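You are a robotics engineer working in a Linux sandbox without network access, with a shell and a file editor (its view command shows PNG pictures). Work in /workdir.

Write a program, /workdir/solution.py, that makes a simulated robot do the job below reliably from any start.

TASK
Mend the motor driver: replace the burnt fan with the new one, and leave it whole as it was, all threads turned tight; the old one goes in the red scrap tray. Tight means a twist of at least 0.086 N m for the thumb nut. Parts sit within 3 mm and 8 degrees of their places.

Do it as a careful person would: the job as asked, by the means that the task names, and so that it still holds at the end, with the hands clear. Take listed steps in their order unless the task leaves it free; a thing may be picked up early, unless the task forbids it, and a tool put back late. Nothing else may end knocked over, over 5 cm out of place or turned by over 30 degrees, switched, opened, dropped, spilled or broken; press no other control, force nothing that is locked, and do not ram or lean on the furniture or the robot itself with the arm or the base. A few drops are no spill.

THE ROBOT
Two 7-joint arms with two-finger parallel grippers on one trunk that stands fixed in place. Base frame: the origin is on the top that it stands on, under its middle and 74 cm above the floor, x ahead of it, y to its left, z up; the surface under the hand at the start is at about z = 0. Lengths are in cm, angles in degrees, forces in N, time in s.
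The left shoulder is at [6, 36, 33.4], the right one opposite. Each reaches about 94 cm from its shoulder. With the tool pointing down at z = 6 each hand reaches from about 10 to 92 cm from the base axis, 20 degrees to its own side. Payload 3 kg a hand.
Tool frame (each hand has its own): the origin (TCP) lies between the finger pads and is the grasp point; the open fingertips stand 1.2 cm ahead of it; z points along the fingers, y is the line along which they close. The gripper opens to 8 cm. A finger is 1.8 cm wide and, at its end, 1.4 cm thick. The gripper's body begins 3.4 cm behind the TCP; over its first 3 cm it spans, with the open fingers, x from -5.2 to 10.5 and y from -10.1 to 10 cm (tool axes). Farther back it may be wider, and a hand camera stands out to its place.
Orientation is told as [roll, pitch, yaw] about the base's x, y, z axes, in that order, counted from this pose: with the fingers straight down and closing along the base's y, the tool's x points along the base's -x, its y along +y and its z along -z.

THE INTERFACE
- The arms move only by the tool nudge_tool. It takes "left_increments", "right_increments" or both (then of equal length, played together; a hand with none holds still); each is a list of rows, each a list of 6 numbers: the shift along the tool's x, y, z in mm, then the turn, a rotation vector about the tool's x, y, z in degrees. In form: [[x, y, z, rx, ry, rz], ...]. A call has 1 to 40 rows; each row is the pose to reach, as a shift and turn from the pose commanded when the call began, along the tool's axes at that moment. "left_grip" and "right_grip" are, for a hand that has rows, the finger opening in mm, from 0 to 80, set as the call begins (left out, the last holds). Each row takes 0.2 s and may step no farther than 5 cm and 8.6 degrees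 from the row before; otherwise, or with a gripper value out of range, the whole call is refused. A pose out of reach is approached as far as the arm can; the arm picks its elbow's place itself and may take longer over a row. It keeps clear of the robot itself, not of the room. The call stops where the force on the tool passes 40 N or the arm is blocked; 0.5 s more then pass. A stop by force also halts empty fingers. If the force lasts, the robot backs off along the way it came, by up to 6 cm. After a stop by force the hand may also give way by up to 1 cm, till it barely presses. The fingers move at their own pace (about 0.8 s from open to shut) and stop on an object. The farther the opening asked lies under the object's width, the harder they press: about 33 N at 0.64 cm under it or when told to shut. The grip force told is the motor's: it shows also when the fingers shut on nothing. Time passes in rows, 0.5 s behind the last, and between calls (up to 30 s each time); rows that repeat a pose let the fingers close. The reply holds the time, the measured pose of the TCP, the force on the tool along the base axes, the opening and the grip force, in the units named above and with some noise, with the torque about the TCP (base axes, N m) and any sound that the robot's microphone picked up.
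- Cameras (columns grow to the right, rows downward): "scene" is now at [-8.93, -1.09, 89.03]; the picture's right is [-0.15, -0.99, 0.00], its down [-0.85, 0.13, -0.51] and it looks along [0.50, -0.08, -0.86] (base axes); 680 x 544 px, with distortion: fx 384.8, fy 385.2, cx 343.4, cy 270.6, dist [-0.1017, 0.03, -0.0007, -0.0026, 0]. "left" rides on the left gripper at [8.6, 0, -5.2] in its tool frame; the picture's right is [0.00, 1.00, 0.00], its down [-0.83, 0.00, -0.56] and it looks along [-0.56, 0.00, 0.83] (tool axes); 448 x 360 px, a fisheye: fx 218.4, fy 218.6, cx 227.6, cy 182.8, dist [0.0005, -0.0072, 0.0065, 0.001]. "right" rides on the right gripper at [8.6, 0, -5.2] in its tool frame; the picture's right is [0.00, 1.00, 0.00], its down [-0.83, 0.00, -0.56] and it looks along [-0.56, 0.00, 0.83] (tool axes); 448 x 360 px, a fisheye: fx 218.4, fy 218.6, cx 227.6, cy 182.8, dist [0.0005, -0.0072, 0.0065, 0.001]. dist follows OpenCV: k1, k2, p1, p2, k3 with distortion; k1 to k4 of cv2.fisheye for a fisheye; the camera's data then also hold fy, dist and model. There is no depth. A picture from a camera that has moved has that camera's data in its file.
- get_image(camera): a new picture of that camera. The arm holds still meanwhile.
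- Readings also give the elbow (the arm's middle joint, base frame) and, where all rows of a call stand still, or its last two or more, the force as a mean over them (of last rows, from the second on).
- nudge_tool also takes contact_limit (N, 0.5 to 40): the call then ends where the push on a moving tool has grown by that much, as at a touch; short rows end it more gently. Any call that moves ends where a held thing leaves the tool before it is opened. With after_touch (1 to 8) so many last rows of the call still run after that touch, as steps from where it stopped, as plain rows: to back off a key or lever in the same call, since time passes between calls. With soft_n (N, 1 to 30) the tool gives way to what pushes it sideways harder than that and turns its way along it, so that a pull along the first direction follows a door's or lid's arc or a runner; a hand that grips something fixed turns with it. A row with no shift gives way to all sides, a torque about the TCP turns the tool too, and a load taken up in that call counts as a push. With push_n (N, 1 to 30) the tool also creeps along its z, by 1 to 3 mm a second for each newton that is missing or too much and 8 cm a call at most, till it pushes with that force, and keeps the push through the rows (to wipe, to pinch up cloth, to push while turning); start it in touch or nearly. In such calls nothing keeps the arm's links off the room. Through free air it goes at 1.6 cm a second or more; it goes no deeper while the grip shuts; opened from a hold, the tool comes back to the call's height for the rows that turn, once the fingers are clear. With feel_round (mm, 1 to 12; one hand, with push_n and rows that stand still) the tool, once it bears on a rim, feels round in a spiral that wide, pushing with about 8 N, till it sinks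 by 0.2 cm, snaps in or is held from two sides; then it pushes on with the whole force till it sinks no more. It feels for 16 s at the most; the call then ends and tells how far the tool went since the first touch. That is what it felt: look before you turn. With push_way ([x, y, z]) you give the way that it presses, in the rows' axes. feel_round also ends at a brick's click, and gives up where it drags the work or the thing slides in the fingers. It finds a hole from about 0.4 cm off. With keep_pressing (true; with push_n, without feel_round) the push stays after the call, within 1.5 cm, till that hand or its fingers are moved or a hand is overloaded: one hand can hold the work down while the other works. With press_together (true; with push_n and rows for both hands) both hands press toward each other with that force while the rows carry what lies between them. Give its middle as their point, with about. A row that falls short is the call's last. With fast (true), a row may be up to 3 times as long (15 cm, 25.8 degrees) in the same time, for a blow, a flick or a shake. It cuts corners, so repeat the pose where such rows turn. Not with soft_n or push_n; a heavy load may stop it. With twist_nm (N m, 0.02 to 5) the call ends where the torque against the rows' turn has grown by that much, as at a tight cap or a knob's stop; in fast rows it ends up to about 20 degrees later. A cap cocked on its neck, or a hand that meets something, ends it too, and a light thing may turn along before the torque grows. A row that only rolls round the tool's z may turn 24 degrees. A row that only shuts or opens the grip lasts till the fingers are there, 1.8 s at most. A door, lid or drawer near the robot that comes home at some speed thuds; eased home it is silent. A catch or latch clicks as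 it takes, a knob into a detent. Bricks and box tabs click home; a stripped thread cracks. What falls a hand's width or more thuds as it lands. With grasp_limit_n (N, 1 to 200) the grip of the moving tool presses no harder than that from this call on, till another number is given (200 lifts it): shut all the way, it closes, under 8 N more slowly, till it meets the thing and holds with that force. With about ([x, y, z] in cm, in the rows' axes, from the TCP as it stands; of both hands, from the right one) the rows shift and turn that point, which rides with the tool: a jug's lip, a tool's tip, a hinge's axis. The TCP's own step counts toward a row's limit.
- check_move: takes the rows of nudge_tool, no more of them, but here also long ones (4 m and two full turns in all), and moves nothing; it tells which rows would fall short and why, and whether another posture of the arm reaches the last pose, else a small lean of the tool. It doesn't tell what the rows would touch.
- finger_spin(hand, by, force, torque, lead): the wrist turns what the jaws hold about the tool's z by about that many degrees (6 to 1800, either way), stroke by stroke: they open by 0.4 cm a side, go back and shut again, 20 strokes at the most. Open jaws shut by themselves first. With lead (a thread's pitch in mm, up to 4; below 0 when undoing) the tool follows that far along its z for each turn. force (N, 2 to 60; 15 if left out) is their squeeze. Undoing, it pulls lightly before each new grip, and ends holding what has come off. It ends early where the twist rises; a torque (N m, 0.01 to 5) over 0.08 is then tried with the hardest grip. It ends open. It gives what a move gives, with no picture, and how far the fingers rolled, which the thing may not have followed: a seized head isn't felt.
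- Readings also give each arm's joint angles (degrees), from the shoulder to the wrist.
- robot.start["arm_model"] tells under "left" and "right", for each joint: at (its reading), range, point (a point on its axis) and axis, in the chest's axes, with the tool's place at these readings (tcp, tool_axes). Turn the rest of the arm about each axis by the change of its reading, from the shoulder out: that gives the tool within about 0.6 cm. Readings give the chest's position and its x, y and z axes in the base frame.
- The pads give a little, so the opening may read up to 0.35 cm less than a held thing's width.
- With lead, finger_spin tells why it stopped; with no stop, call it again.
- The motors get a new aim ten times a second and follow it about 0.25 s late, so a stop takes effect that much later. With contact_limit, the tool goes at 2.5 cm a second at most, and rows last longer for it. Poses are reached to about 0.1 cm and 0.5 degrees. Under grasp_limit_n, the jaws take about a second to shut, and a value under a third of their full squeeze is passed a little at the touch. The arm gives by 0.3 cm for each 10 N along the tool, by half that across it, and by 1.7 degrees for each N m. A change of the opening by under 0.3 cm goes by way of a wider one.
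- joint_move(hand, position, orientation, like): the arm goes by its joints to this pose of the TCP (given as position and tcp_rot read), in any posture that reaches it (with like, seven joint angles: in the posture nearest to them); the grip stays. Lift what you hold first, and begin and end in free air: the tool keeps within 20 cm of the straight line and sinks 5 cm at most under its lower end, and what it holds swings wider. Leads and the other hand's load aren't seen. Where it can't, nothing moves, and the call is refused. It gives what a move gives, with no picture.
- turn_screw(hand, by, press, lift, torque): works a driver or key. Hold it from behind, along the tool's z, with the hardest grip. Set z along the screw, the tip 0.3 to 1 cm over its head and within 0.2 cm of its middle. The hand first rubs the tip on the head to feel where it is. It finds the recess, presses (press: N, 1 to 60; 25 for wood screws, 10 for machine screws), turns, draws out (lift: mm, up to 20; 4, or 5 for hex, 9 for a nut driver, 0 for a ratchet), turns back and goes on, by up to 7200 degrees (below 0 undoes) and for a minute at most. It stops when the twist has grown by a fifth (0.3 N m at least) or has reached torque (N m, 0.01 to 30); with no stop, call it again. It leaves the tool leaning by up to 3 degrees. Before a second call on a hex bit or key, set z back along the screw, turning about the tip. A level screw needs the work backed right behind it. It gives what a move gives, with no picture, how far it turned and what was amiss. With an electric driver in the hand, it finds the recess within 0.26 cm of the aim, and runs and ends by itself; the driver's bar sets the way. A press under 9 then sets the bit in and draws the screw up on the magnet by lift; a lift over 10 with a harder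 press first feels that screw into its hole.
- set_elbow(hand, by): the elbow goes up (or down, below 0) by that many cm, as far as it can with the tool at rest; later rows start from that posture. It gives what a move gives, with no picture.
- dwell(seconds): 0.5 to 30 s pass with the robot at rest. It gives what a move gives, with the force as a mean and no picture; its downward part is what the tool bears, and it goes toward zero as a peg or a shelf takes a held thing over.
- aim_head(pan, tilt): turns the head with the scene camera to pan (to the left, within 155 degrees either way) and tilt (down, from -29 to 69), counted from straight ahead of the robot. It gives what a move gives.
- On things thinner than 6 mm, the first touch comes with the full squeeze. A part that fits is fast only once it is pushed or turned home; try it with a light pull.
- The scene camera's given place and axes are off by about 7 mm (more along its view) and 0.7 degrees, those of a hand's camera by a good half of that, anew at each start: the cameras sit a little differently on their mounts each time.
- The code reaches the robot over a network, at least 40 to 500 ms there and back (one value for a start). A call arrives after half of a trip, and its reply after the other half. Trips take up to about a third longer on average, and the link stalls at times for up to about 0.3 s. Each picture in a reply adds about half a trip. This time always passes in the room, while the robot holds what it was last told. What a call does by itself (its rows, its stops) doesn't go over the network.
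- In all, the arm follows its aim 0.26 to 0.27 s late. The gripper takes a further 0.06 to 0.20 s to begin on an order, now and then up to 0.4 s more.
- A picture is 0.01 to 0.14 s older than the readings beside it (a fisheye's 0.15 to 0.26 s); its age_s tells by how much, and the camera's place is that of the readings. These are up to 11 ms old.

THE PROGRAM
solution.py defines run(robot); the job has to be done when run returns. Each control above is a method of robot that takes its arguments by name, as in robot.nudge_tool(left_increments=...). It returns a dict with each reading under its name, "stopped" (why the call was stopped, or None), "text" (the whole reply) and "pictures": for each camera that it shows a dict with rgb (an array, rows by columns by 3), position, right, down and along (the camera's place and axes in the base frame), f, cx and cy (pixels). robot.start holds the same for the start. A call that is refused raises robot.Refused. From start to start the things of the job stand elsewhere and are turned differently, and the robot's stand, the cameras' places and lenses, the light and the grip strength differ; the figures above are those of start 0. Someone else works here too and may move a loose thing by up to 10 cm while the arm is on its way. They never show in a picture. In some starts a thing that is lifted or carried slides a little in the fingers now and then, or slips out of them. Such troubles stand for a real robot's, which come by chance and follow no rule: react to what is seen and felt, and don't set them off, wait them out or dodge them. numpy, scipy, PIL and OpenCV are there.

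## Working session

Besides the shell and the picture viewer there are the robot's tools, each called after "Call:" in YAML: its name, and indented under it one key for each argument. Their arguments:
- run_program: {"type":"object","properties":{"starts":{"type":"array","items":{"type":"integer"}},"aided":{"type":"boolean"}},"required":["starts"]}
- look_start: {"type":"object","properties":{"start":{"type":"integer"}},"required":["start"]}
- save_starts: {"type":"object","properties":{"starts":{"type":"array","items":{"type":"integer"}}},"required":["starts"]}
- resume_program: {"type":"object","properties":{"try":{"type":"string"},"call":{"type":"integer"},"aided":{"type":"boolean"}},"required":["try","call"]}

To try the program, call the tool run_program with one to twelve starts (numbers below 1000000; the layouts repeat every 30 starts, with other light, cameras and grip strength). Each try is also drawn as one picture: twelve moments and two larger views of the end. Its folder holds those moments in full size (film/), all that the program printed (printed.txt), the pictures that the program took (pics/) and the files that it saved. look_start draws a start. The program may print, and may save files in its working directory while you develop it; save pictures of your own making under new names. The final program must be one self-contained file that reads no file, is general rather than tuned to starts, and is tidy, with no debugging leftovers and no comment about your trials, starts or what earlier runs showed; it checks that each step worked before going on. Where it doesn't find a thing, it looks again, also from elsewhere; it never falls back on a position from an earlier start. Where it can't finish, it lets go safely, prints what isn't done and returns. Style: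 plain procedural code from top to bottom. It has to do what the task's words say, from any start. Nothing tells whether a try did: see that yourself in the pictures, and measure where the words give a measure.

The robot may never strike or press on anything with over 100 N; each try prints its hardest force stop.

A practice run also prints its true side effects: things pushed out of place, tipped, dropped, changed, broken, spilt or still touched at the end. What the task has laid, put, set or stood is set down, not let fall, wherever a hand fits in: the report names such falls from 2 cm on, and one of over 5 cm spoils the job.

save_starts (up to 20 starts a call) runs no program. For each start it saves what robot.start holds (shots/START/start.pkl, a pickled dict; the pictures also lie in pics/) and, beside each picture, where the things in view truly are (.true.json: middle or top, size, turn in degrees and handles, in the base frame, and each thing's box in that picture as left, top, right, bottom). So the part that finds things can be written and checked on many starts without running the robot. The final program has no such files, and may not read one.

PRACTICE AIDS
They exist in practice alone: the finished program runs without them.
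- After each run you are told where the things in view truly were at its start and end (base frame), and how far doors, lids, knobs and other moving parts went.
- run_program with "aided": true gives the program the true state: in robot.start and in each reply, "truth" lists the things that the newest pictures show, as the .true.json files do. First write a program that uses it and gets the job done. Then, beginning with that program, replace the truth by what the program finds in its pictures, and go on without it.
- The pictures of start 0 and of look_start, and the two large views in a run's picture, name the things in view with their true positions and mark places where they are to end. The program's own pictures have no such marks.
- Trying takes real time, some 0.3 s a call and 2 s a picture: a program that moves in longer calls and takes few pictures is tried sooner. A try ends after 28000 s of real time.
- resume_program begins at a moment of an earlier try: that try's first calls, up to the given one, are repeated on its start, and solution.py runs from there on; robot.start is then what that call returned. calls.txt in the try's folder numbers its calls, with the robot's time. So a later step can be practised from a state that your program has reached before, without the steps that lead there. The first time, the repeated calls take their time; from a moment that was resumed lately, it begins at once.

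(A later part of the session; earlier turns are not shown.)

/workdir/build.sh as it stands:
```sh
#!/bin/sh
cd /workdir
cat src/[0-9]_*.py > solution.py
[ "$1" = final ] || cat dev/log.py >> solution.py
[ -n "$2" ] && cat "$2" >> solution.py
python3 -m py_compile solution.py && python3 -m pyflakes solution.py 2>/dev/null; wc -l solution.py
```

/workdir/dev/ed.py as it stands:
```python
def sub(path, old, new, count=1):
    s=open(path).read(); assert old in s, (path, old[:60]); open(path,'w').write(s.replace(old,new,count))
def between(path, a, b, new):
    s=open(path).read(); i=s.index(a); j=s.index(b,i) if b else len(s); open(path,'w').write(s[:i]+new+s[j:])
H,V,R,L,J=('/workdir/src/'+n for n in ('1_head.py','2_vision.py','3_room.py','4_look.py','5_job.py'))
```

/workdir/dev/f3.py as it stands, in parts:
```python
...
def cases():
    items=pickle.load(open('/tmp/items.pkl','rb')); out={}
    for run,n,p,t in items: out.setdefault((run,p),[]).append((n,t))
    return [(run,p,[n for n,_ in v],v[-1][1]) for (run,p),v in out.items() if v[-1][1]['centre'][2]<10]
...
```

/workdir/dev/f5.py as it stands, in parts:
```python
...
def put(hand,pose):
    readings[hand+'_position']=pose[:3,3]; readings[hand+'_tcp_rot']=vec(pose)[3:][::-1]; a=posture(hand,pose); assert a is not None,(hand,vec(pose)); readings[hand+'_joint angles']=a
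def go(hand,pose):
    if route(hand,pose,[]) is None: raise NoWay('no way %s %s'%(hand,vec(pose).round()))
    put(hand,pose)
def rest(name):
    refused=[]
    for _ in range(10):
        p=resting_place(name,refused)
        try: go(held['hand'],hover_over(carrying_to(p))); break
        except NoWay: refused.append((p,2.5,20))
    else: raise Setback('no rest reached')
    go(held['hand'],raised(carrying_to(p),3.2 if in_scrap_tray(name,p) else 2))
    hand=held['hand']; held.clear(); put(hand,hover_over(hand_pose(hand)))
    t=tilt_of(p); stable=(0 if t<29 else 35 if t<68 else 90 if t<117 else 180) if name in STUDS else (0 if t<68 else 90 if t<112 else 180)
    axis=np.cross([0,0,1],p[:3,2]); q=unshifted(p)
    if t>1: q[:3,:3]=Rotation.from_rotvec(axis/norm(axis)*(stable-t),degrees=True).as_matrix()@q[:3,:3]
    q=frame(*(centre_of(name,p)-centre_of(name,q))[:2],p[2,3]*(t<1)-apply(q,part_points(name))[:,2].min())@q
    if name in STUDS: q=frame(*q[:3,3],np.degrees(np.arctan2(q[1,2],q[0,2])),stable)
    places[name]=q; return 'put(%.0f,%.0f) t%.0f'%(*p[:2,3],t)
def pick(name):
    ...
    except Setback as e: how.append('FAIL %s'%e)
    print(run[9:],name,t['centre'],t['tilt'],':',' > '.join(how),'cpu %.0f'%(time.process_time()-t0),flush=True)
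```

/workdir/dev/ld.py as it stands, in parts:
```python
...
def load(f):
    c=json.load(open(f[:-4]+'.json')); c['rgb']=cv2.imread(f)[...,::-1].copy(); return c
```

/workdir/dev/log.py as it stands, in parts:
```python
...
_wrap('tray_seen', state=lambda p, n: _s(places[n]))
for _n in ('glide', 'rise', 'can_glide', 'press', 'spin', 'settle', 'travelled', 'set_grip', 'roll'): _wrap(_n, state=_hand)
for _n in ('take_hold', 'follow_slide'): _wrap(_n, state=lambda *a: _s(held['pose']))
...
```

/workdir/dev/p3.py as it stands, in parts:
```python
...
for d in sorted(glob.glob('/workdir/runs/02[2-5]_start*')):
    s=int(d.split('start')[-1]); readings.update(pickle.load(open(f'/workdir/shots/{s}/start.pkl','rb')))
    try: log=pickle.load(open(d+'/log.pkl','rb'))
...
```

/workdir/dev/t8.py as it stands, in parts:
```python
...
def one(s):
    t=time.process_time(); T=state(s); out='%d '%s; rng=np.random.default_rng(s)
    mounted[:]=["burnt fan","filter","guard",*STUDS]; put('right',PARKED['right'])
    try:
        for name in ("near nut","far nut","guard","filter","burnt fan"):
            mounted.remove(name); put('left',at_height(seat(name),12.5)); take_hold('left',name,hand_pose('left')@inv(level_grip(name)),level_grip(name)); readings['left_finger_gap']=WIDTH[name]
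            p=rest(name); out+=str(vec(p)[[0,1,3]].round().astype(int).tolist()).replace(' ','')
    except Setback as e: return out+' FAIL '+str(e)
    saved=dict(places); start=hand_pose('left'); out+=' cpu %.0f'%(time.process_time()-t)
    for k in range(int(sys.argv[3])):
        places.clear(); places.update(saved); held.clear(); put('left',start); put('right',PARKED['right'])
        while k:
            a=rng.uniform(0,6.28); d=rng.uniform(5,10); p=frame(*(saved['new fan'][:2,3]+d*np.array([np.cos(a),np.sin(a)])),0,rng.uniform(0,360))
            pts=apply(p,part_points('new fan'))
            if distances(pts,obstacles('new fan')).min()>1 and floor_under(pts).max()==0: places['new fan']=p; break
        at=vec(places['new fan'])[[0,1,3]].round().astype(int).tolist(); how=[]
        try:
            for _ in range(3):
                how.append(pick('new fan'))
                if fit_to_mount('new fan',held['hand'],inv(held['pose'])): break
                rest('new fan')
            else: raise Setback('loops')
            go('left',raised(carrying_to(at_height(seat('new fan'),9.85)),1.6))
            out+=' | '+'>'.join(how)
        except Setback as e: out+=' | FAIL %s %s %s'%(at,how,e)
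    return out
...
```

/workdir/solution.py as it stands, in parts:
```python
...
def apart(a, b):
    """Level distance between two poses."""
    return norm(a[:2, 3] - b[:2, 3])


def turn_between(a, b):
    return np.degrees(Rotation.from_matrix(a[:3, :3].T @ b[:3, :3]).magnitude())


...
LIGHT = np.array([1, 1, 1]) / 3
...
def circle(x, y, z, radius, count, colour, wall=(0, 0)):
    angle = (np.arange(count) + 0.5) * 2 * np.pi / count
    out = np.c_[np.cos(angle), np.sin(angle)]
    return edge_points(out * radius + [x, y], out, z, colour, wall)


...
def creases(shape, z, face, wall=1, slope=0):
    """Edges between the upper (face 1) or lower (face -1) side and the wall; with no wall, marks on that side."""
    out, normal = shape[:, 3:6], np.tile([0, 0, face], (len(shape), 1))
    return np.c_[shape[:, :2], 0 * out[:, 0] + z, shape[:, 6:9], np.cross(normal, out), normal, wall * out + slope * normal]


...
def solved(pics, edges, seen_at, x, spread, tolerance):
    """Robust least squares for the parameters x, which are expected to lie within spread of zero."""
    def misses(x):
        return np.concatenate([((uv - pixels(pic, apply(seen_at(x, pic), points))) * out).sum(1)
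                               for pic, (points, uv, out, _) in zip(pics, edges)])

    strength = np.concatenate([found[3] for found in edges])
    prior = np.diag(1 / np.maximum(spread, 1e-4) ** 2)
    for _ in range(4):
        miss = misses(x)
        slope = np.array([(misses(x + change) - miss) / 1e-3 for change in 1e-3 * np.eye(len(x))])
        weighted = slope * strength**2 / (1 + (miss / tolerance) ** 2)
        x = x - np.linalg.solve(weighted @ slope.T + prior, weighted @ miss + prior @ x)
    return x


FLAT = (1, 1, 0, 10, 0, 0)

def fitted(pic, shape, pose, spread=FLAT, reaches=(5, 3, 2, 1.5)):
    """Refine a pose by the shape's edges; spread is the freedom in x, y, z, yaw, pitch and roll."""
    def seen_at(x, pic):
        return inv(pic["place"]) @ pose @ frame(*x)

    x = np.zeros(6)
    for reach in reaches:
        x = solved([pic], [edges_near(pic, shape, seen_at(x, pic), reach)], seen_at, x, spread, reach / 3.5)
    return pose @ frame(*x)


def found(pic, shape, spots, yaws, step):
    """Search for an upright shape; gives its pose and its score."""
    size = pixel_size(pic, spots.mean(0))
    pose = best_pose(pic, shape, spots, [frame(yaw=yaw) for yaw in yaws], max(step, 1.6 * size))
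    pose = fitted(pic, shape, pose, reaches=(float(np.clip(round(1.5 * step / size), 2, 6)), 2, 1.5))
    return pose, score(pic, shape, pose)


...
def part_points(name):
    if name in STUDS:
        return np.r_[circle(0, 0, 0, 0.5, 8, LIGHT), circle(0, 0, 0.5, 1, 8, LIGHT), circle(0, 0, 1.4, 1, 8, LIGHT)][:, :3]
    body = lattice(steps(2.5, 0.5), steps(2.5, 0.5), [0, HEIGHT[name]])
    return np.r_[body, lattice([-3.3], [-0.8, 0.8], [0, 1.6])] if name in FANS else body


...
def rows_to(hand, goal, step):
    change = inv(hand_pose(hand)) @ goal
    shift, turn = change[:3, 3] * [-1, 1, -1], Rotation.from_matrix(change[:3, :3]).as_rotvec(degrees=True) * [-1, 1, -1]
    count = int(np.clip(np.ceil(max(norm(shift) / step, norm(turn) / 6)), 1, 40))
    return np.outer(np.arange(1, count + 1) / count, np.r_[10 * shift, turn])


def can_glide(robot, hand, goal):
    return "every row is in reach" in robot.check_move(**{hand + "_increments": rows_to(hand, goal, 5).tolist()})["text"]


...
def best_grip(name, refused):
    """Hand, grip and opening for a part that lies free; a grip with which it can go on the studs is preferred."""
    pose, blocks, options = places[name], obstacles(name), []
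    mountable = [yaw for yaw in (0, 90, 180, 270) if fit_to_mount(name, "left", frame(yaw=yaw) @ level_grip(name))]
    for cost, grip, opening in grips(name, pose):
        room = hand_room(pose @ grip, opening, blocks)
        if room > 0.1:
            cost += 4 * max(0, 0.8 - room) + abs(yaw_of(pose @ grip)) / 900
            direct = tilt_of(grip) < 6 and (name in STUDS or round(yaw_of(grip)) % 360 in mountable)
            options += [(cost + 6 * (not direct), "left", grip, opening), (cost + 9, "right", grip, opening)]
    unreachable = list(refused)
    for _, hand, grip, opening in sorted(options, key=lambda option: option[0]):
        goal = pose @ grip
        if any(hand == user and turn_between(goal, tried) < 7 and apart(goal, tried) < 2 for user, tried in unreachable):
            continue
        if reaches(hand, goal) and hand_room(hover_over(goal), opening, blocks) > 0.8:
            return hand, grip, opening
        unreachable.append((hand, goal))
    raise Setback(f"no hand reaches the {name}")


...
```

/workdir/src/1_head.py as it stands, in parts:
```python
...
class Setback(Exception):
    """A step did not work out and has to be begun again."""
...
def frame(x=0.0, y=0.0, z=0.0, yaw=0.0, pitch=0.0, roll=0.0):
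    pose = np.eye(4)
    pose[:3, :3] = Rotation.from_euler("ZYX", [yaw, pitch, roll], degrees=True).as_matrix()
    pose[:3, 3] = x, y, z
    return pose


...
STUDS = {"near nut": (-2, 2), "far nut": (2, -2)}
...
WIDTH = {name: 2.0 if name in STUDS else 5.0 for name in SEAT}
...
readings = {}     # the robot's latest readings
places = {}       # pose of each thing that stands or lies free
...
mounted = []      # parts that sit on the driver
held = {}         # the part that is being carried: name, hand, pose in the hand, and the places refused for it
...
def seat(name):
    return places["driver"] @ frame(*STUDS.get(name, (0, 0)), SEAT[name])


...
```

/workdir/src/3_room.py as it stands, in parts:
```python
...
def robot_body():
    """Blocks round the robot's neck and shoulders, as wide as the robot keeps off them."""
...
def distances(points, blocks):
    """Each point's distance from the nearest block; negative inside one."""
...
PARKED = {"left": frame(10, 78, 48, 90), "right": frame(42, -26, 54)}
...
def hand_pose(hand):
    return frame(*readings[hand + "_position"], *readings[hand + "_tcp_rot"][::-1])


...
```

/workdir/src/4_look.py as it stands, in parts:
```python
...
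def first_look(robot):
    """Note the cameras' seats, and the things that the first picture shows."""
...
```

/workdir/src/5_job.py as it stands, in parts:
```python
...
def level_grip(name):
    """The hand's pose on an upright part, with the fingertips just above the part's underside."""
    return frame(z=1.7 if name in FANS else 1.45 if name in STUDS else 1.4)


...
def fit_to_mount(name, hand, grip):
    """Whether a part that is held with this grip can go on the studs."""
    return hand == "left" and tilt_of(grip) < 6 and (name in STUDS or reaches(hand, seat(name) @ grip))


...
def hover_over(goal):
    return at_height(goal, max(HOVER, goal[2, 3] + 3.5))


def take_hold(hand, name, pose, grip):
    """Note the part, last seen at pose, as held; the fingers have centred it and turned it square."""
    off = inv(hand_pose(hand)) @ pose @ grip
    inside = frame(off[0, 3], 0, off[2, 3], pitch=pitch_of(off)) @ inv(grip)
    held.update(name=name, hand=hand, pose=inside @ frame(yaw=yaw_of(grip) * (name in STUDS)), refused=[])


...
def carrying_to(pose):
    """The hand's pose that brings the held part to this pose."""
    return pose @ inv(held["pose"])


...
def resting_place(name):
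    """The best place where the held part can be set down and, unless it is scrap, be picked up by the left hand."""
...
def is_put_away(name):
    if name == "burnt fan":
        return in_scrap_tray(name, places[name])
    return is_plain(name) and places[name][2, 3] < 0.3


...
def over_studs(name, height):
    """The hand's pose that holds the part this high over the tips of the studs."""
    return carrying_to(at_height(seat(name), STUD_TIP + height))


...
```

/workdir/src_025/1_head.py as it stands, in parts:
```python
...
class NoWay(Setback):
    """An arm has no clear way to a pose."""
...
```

```bash
cd /workdir && python3 dev/lint.py solution.py -s; awk 'length > 120 {print FILENAME": "FNR": "length}' src/*.py; cat dev/x_drop.py; cat dev/dig.py
```

```text
shadows roll in frame
shadows name in seat
shadows name in genexpr
shadows name in centre_of
shadows name in shape_in
shadows gap in scores
shadows gap in best_pose
shadows found in solved
shadows reaches in fitted
shadows gap in solid_scores
shadows name in with_plug
shadows name in blocks_of
shadows name in obstacles
shadows name in part_points
shadows name in floor_under
shadows name in check_hold
shadows name in has_colours
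shadows name in in_sight
shadows name in likeliest
shadows name in spotted
shadows name in recognised
shadows name in tray_seen
shadows name in survey
shadows name in resting_scores
shadows gap in resting_scores
shadows name in fallen_pose
shadows gap in fallen_pose
shadows name in settled
shadows name in is_plain
shadows name in examine
shadows name in search
shadows name in is_seated
shadows name in is_on_studs
shadows name in sits_right
shadows name in is_bare
shadows name in locate
shadows name in level_grip
shadows name in grips
shadows name in fit_to_mount
shadows name in best_grip
shadows name in take_hold
shadows name in close_on
shadows name in hover_for_grip
shadows name in pick_up
shadows name in most_upright
shadows name in in_scrap_tray
shadows name in resting_places
shadows name in resting_place
shadows name in hover_for_rest
shadows name in let_go
shadows name in put_down
shadows name in reach_onto_stack
shadows name in grip_nut
shadows name in unscrew
shadows name in lift_off
shadows name in is_put_away
shadows name in take_off
shadows name in over_studs
shadows name in fetch
shadows name in slip_over_studs
shadows name in tighten
shadows name in put_on
shadows name in leave
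shadows name in genexpr
shadows name in genexpr
shadows name in carried_out
shadows name in give_up
shadows name in run
shadows name in genexpr
unused []
unused local name in leave
long lines [216, 533, 631, 637, 1184]
src/1_head.py: 216: 124
src/3_room.py: 75: 123
src/3_room.py: 173: 121
src/3_room.py: 179: 121
src/5_job.py: 55: 121

TRUE = {"new fan": "new fan", "burnt fan": "burnt fan", "guard": "fan guard", "filter": "dust filter", "near nut": "thumb nut", "far nut": "thumb nut"}
def drop_pose(name, rng):
    d = places['driver']; w = WIDTH[name] / 2; u = rng.uniform(); yaw = rng.choice([0, 0, -90, 180]) + rng.uniform(-30, 30)
    if u < 0.3 and name != 'new fan':
        a = rng.uniform(0, 6.28); v = np.array([np.cos(a), np.sin(a)]); v /= np.abs(v).max()
        return 'stack', d @ frame(*(v * (2.5 + rng.uniform(-0.4, 0.8) * w)), 11.5, yaw)
    if u < 0.6:
        e = rng.uniform(-0.3, 0.8) * w; k = rng.integers(4)
        xy = [(4.14 + e, rng.uniform(-4, 9)), (-5.8 - e, rng.uniform(-4, 9)), (rng.uniform(-5, 4), -4.9 - e), (rng.uniform(-5, 4), 9.95 + e)][k]
        return 'lid', d @ frame(*xy, 11.8, yaw)
    if u < 0.7:
        return 'tray', places['scrap tray'] @ frame(yaw=90 * rng.integers(4)) @ frame(6.5 + rng.uniform(-0.5, 0.5) * w, rng.uniform(-4, 4), 11.5, yaw)
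    while True:
        p = np.array([rng.uniform(14, 44), rng.uniform(-20, 30), 0.5])
        if distances(p[None], obstacles())[0] > 3.5: return 'leaned', frame(*p[:2], rng.uniform(9, 13), rng.uniform(-180, 180), rng.uniform(35, 70))

def _run(robot):
    noted(robot.start); mounted[:] = ["burnt fan", "filter", "guard", *STUDS]
    set_up(robot)
    rng = np.random.default_rng(int(abs(places['new fan'][0, 3]) * 1000) if 'new fan' in places else 1)
    for name in ("near nut", "far nut", "guard", "filter", "burnt fan", "new fan"):
        try:
            if name == 'new fan': pick_up(robot, name)
            else: lift_off(robot, name)
            hand = held['hand']
            for _ in range(30):
                kind, pose = drop_pose(name, rng)
                try: travel(robot, hand, carrying_to(pose)); break
                except NoWay: continue
            held.clear(); set_grip(robot, hand, 8); noted(robot.dwell(seconds=2))
            _p('DROP', name, kind, _s(pose))
        except Setback as e:
            _p('SETBACK', e); back_off(robot)
            if name in mounted: continue
            pose = leads.get(name, places['driver'])
        try:
            if hand != 'left': park(robot, hand)
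            def where():
                ts = [t for t in _log[-1]['truth'] if t['name'] == TRUE[name] and not any(n in STUDS and n != name and norm(np.array(t['centre'][:2]) - q[:2, 3]) < 0.6 for n, q in list(places.items()) + [(m, seat(m)) for m in mounted])]
                return ts[0] if ts else None
            park(robot, 'left'); picture(robot, 'scene'); t = where(); _log[-1].update(part=name, true=t, lead=pose)
            at = t['centre'][:2] if t else pose[:2, 3]; n = 0
            for yaw in (0, -90, 180, 60, -135):
                try: travel(robot, 'left', frame(*at, 14, yaw) @ frame(1.5, 0.5))
                except NoWay: continue
                picture(robot, 'left'); t = where() or t; _log[-1].update(part=name, true=t, lead=pose); n += 1
                if n == 3: break
            _p('LANDED', name, t and (t['centre'], t['yaw'], t['tilt'], t['foot_top_z']))
            if t and t['centre'][2] < 5.5: places[name] = frame(*t['centre'][:2], max(0, t['centre'][2] - HEIGHT[name] / 2), t['yaw'])
        except Setback as e:
            _p('SETBACK', e); back_off(robot)
    park(robot, 'left')
import sys,re,glob
for d in sorted(glob.glob('/workdir/runs/%s*'%sys.argv[1]),key=lambda d:int(d.split('start')[-1])):
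    print('==',d.split('/')[-1]); last=None; seen={}
    for i,l in enumerate(open(d+'/printed.txt')):
        l=l.rstrip(); out=None
        m=re.search(r'(take_hold|follow_slide).*-> None (\[.*\])',l)
        if m:
            v=eval(m.group(2))
            if m.group(1)=='follow_slide' and last and (max(abs(a-b) for a,b in zip(v[:3],last[:3]))>0.2 or abs(v[4]-last[4])>2): out='%s SLIDE %s -> %s'%(l[:6],last,v)
            last=v
        elif re.search(r'Setback|Not done|REFUSED|swing (said|ended)|heard|Error|is_bare.*False|is_seated.*False|> search|> survey_again|aligned_by_lid.*None|spotted.*None|tray_seen.*False|feel_round|force on the tool passed|blocked|out of reach',l): out=re.sub(' +',' ',l)
        if out:
            k=re.sub(r'[-\d.]+','',out); seen[k]=seen.get(k,0)+1
            if seen[k]<=2: print(' %d:'%(i+1),out[:int(sys.argv[2]) if len(sys.argv)>2 else 210])
```

```bash
cd /workdir && cp -r src src_027 && cat > /tmp/e.py <<'EOF'
exec(open('/workdir/dev/ed.py').read())
import re
for p in (H,V,R,L,J,'/workdir/dev/log.py'):
    s=open(p).read()
    s=re.sub(r'(?<![\w."])gap\((?=hand|held|"left"|h\))','finger_gap(',s)
    s=re.sub(r'(?<![\w."])roll\(robot','roll_hand(robot',s)
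    s=s.replace("'set_grip', 'roll')","'set_grip', 'roll_hand')")
    open(p,'w').write(s)
sub(V,"np.concatenate([found[3] for found in edges])","np.concatenate([strengths for *_, strengths in edges])")
sub(V,"spread=FLAT, reaches=(5, 3, 2, 1.5)):","spread=FLAT, passes=(5, 3, 2, 1.5)):")
sub(V,"for reach in reaches:","for reach in passes:")
sub(V,"pose, reaches=(float","pose, passes=(float")
sub(H,"""    return np.c_[shape[:, :2], 0 * out[:, 0] + z, shape[:, 6:9], np.cross(normal, out), normal, wall * out + slope * normal]""",
"""    return np.c_[shape[:, :2], np.full(len(shape), z), shape[:, 6:9],
                 np.cross(normal, out), normal, wall * out + slope * normal]""")
sub(R,"""        return np.r_[circle(0, 0, 0, 0.5, 8, LIGHT), circle(0, 0, 0.5, 1, 8, LIGHT), circle(0, 0, 1.4, 1, 8, LIGHT)][:, :3]""",
"""        return np.vstack([circle(0, 0, z, radius, 8, LIGHT) for z, radius in ((0, 0.5), (0.5, 1), (1.4, 1))])[:, :3]""")
sub(R,"""    shift, turn = change[:3, 3] * [-1, 1, -1], Rotation.from_matrix(change[:3, :3]).as_rotvec(degrees=True) * [-1, 1, -1]
""","""    shift, turn = np.array([change[:3, 3], Rotation.from_matrix(change[:3, :3]).as_rotvec(degrees=True)]) * [-1, 1, -1]
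""")
sub(R,"""    return "every row is in reach" in robot.check_move(**{hand + "_increments": rows_to(hand, goal, 5).tolist()})["text"]""",
"""    reply = robot.check_move(**{hand + "_increments": rows_to(hand, goal, 5).tolist()})
    return "every row is in reach" in reply["text"]""")
sub(J,"""        if any(hand == user and turn_between(goal, tried) < 7 and apart(goal, tried) < 2 for user, tried in unreachable):""",
"""        if any(arm == hand and turn_between(goal, tried) < 7 and apart(goal, tried) < 2 for arm, tried in unreachable):""")
EOF
python3 /tmp/e.py && grep -n "gap(" src/*.py dev/log.py | grep -v finger_gap; grep -n "roll(" src/*.py; ./build.sh final; python3 dev/lint.py solution.py -s | grep -v "shadows name"; awk 'length > 120 {print FILENAME": "FNR": "length}' src/*.py
```

```text
1627 solution.py
unused []
unused local name in leave
long lines []
```

```bash
cd /workdir && cat dev/f3.py; cat dev/lay.py; ls /tmp/*.pkl
```

```text
from h import *
import h
def show(pic,name,pose,size=240,label=''):
    solid=SOLIDS[name]; half=28 if name in STUDS else 75; sc=size/2/half
    seen=inv(pic['place'])@pose; u=np.clip(pixels(pic,apply(seen,[0,0,HEIGHT[name]/2])),0,[447,359]).astype(int)
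    im=cv2.copyMakeBorder(pic['rgb'][...,::-1],200,200,200,200,0); x,y=u+200
    im=cv2.resize(im[y-half:y+half,x-half:x+half],(size,size),interpolation=cv2.INTER_CUBIC)
    rays=inv(seen)[:3,3]-solid[:,:3]; shows=((rays*solid[:,9:12]).sum(1)>0)!=((rays*solid[:,12:]).sum(1)>0)
    for p in pixels(pic,apply(seen,solid[shows,:3])): cv2.circle(im,tuple(((p-u+half+0.5)*sc).astype(int).tolist()),2,(0,0,255),-1)
    if name in FANS:
        for p in pixels(pic,apply(seen,lattice([-3.3],[-0.8,0.8],[0,1.6]))): cv2.circle(im,tuple(((p-u+half+0.5)*sc).astype(int).tolist()),3,(0,255,0),-1)
    cv2.putText(im,label,(3,14),0,0.45,(0,255,255)); return im
def cases():
    items=pickle.load(open('/tmp/items.pkl','rb')); out={}
    for run,n,p,t in items: out.setdefault((run,p),[]).append((n,t))
    return [(run,p,[n for n,_ in v],v[-1][1]) for (run,p),v in out.items() if v[-1][1]['centre'][2]<10]
if __name__=='__main__':
    ims=[]; rng=np.random.default_rng(1); res={}
    for run,name,ns,t in cases()[int(sys.argv[1]):int(sys.argv[2])]:
        pics=[shot(run,n) for n in ns]; t0=time.time(); lead=pickle.load(open(f'/workdir/runs/{run}/log.pkl','rb'))[ns[0]-1]['lead']
        if len(pics)<2: continue
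        h.views_round=lambda r,s: pics
        places.pop(name,None); ok=examine(None,name,np.array(t['centre'])+rng.uniform(-2,2,3),4)
        if not ok: print(run[9:],name,'NOT FOUND'); continue
        pose=places.pop(name); res[run,name]=pose
        c=apply(pose,[-0.4*(name in FANS),0,HEIGHT[name]/2]); tl=tilt_of(pose); e=abs(tl-t['tilt'])
        if name not in (*STUDS,'new fan'): e=min(e,abs(180-tl-t['tilt']))
        bad=norm(c-t['centre'])>0.3 or e>8
        print(run[9:],name,'true',t['tilt'],'got %.0f err %.2f v %.2f from lead %.0f %.0fs'%(tl,norm(c-t['centre']),resting_scores(pics,name,pose[None],0.1)[0],norm((c-lead[:3,3])[:2]),time.time()-t0),'BAD'*int(bad),flush=True)
        if bad: ims+=[show(p,name,pose,label=f'{run[9:]} {name} t{t["tilt"]} {tl:.0f}') for p in (pics*3)[:3]]
    pickle.dump(res,open(sys.argv[3]+'.pkl','wb'))
    if ims: sheet(ims[:36],6,sys.argv[3])
import json,numpy as np,glob
def lay(s):
    T={}
    for c in ('left','right','scene'):
        T.update({t['name']:t for t in json.load(open(f'/workdir/shots/{s}/pics/000_{c}.true.json'))['things']})
    f=T['new fan']; a=np.radians(f['yaw']-90)
    T['hub']=np.array(f['centre'])-0.4*np.array([np.cos(a),np.sin(a),0]); T['plug']=(f['yaw']-90+180)%360-180
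    T['stack']=np.array(T['fan guard']['centre'][:2])
    return T
if __name__=='__main__':
  for s in range(40):
    T=lay(s)
    b=T.get('spares tray',dict(centre=[0,0],yaw=None));c=T['red scrap tray'];l=T['motor driver leaflet']
    h=T['hub'][:2]
    print(s,'stack',T['stack'],T['fan guard']['yaw'],'fan',T['hub'].round(1),'plug',T['plug'],'dL %.0f dR %.0f'%(np.hypot(*(h-[6,36])),np.hypot(*(h-[6,-36]))),'blue',b['centre'][:2],b['yaw'],'red',c['top'][:2],c['yaw'],'leaf',l['centre'][:2],l['yaw'])
/tmp/B.pkl
/tmp/B2.pkl
/tmp/a.png.pkl
/tmp/b.png.pkl
/tmp/items.pkl
```

```bash
cd /workdir && python3 - <<'EOF'
exec(open('/workdir/dev/ed.py').read())
P='/workdir/dev/f5.py'
sub(P,"raise NoWay(","raise NoWay(")
sub(P,"import h\n","import h\nclass NoWay(Setback): pass\n")
sub(P,"""    refused=[]
    for _ in range(10):
        p=resting_place(name,refused)
        try: go(held['hand'],hover_over(carrying_to(p))); break
        except NoWay: refused.append((p,2.5,20))""","""    for _ in range(10):
        p=resting_place(name); held['refused'].append((p,2.5,20))
        try: go(held['hand'],hover_over(carrying_to(p))); break
        except NoWay: pass""")
sub(P,"for run,name,ns,t in cases()[int","for run,name,ns,t in [] if __name__!='__main__' else cases()[int")
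EOF
cat > dev/k1.py <<'EOF'
"""planning only: the nominal job on all layouts"""
from f5 import *
for s in range(int(sys.argv[1]),int(sys.argv[2])):
    st=pickle.load(open(f'/workdir/shots/{s}/start.pkl','rb')); readings.clear(); readings.update(st); places.clear(); held.clear()
    mounted[:]=["burnt fan","filter","guard",*STUDS]
    class Rb: start=st
    t0=time.process_time(); first_look(Rb); T=lay(s); how=[]
    miss=[k for k in ('driver','leaflet','scrap tray','spares tray','new fan') if k not in places]
    if 'driver' in miss or 'scrap tray' in miss or 'leaflet' in miss: print(s,'missing',miss); continue
    err=frame(*(T['stack']-places['driver'][:2,3]))
    for k in places: places[k]=err@places[k]
    places['new fan']=frame(*T['hub'][:2],T['hub'][2]-1,T['plug']+180)
    put('right',PARKED['right'])
    try:
        for name in ("near nut","far nut","guard","filter","burnt fan"):
            g=level_grip(name); put('left',seat(name)@g); take_hold('left',name,seat(name),g); readings['left_finger_gap']=WIDTH[name]; put('left',hover_over(hand_pose('left'))); mounted.remove(name)
            how.append(rest(name))
            for _ in range(4):
                if name!='burnt fan' or is_put_away(name): break
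                how.append(pick(name)); how.append(rest(name))
            else: raise Setback('loops')
        how.append('| scrap off %.1f body %.1f |'%(apart(places['burnt fan'],places['scrap tray']),distances(places['burnt fan'][None,:3,3],robot_body())[0]))
        for name in ("new fan","filter","guard","far nut","near nut"):
            for _ in range(6):
                how.append(pick(name))
                if fit_to_mount(name,held['hand'],inv(held['pose'])): break
                how.append(rest(name))
            else: raise Setback('loops')
            go('left',over_studs(name,1.85)); held.clear(); mounted.append(name)
    except Setback as e: how.append('FAIL %s'%e)
    print(s,miss,' > '.join(how).replace(' t0','').replace(' -0',' 0'),'cpu %.0f'%(time.process_time()-t0),flush=True)
EOF
cd dev; export OMP_NUM_THREADS=1; (timeout 560 python3 k1.py 0 15 > /tmp/k1a.txt 2>&1 &) ; timeout 560 python3 k1.py 15 30 > /tmp/k1b.txt 2>&1; sleep 5; cat /tmp/k1a.txt /tmp/k1b.txt
```

```text
0 [] put(16,-4) > put(26,-14) > put(16,4) > put(16,-12) > put(26,-29) > | scrap off 0.0 body 11.9 | > l 15 > put(28,14) > l 0 > l 0 > l 0 > l 0 > l 0 cpu 39
1 [] put(20,2) > put(42,-8) > put(44,8) > put(20,-6) > put(28,-24) > | scrap off 0.0 body 15.5 | > r 0 > put(32,16) > l 0 > l 0 > l 0 > l 0 > l 0 cpu 37
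2 [] put(20,-8) > put(42,-18) > put(20,-16) > put(20,0) > put(33,-31) > | scrap off 0.0 body 17.9 | > l 0 > l 0 > l 0 > l 0 > l 0 cpu 33
3 [] put(36,-4) > put(40,-2) > put(16,6) > put(40,18) > put(25,-13) > | scrap off 0.0 body 20.1 | > l 0 > l 0 > l 0 > l 0 > l 0 cpu 34
4 [] put(34,8) > put(32,-8) > put(16,-10) > put(36,-30) > put(24,-20) > | scrap off 0.0 body 14.7 | > l 0 > l 0 > l 0 > l 0 > l 0 cpu 43
5 [] put(20,6) > put(40,-4) > put(28,-4) > put(20,-2) > put(27,-19) > | scrap off 0.0 body 17.4 | > l 0 > l 0 > l 0 > l 0 > l 0 cpu 35
6 [] put(36,-12) > put(16,-4) > put(36,10) > put(16,4) > put(24,-22) > | scrap off 0.0 body 13.4 | > r 0 > put(36,-18) > l 0 > l 0 > l 0 > l 0 > l 0 cpu 46
7 [] put(16,6) > put(28,-4) > put(16,-2) > put(24,-8) > put(28,-22) > | scrap off 0.0 body 16.8 | > r 0 > put(34,22) > l 0 > l 0 > l 0 > l 0 > l 0 cpu 41
8 [] put(16,6) > put(28,-4) > put(36,22) > put(16,-2) > put(24,-14) > | scrap off 0.0 body 18.9 | > r -15 > put(44,32) > l 0 > l 0 > l 0 > l 0 > l 0 cpu 40
9 [] put(20,6) > put(42,-2) > put(32,-4) > put(20,-2) > put(36,-22) > | scrap off 0.0 body 23.5 | > l 0 > l 0 > l 0 > l 0 > l 0 cpu 41
10 [] put(16,-4) > put(34,-20) > put(16,4) > put(28,12) > put(25,-22) > | scrap off 0.0 body 13.9 | > r 0 > put(38,24) > l 0 > l 0 > l 0 > l 0 > l 0 cpu 48
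11 [] put(36,-14) > put(16,-4) > put(16,4) > put(36,-22) > put(23,-22) > | scrap off 0.0 body 12.6 | > r -15 > put(46,-24) > l 0 > l 0 > l 0 > l 0 > l 0 cpu 47
12 [] put(32,-2) > put(34,14) > put(22,-4) > put(30,-10) > put(22,-23) > | scrap off 0.0 body 10.9 | > l 15 > put(34,22) > l 0 > l 0 > l 0 > l 0 > l 0 cpu 43
15 [] put(20,2) > put(42,-8) > put(20,-6) > put(42,-16) > put(29,-20) > | scrap off 0.0 body 18.6 | > l 0 > l 0 > l 0 > l 0 > l 0 cpu 34
16 [] put(36,-2) > put(40,0) > put(28,-4) > put(16,6) > put(22,-18) > | scrap off 0.0 body 14.4 | > l 0 > l 0 > l 0 > l 0 > l 0 cpu 37
17 [] put(20,2) > put(22,-8) > put(30,-10) > put(16,-4) > put(31,-22) > | scrap off 0.0 body 19.1 | > l 0 > put(32,18) > l 0 > l 0 > l 0 > l 0 > l 0 cpu 35
18 [] put(16,-4) > put(28,-14) > put(32,-20) > put(16,4) > put(22,-29) > | scrap off 1.0 body 8.4 | > l 0 > l 0 > l 0 > l 0 > l 0 cpu 35
19 [] put(20,6) > put(32,-4) > put(20,-2) > put(20,-12) > put(30,-20) > | scrap off 0.0 body 19.5 | > l 0 > l 0 > l 0 > l 0 > l 0 cpu 36
20 [] put(16,-4) > put(32,-20) > put(16,4) > put(34,-28) > put(22,-21) > | scrap off 0.0 body 12.0 | > r 0 > put(36,24) > l 0 > l 0 > l 0 > l 0 > l 0 cpu 41
21 [] put(36,-12) > put(28,-14) > put(16,-4) > put(20,-14) > put(31,-25) > | scrap off 0.0 body 17.5 | > r 0 > put(34,12) > l 0 > l 0 > l 0 > l 0 > l 0 cpu 42
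22 [] put(36,-2) > put(40,0) > put(28,-4) > put(16,6) > put(31,-22) > | scrap off 0.0 body 19.3 | > l 0 > l 0 > l 0 > l 0 > l 0 cpu 38
23 [] put(20,2) > put(20,-4) > put(42,16) > put(32,16) > put(31,-19) > | scrap off 0.0 body 20.6 | > r 0 > put(42,26) > l 0 > l 0 > l 0 > l 0 > l 0 cpu 43
24 [] put(36,-2) > put(28,-4) > put(16,6) > put(36,20) > put(30,-22) > | scrap off 0.0 body 18.8 | > r 15 > put(20,-4) > l 0 > l 0 > l 0 > l 0 > l 0 cpu 43
25 [] put(20,-4) > put(42,-12) > put(20,4) > put(20,-12) > put(29,-25) > | scrap off 0.0 body 15.9 | > l 0 > l 0 > l 0 > l 0 > l 0 cpu 36
26 [] put(20,2) > put(32,-8) > put(20,-6) > put(40,-16) > put(28,-24) > | scrap off 0.0 body 15.7 | > l 15 > put(32,18) > l 0 > l 0 > l 0 > l 0 > l 0 cpu 31
27 [] put(20,-8) > put(42,-18) > put(44,-2) > put(20,-16) > put(36,-35) > | scrap off 0.0 body 20.5 | > l 0 > l 0 > l 0 > l 0 > l 0 cpu 33
28 [] put(36,-4) > put(28,-4) > put(16,6) > put(20,-4) > put(25,-23) > | scrap off 0.0 body 13.3 | > r 0 > put(28,-10) > l 0 > l 0 > l 0 > l 0 > l 0 cpu 43
```

```bash
cd /workdir && ./build.sh dev
```

```text
1702 solution.py
```

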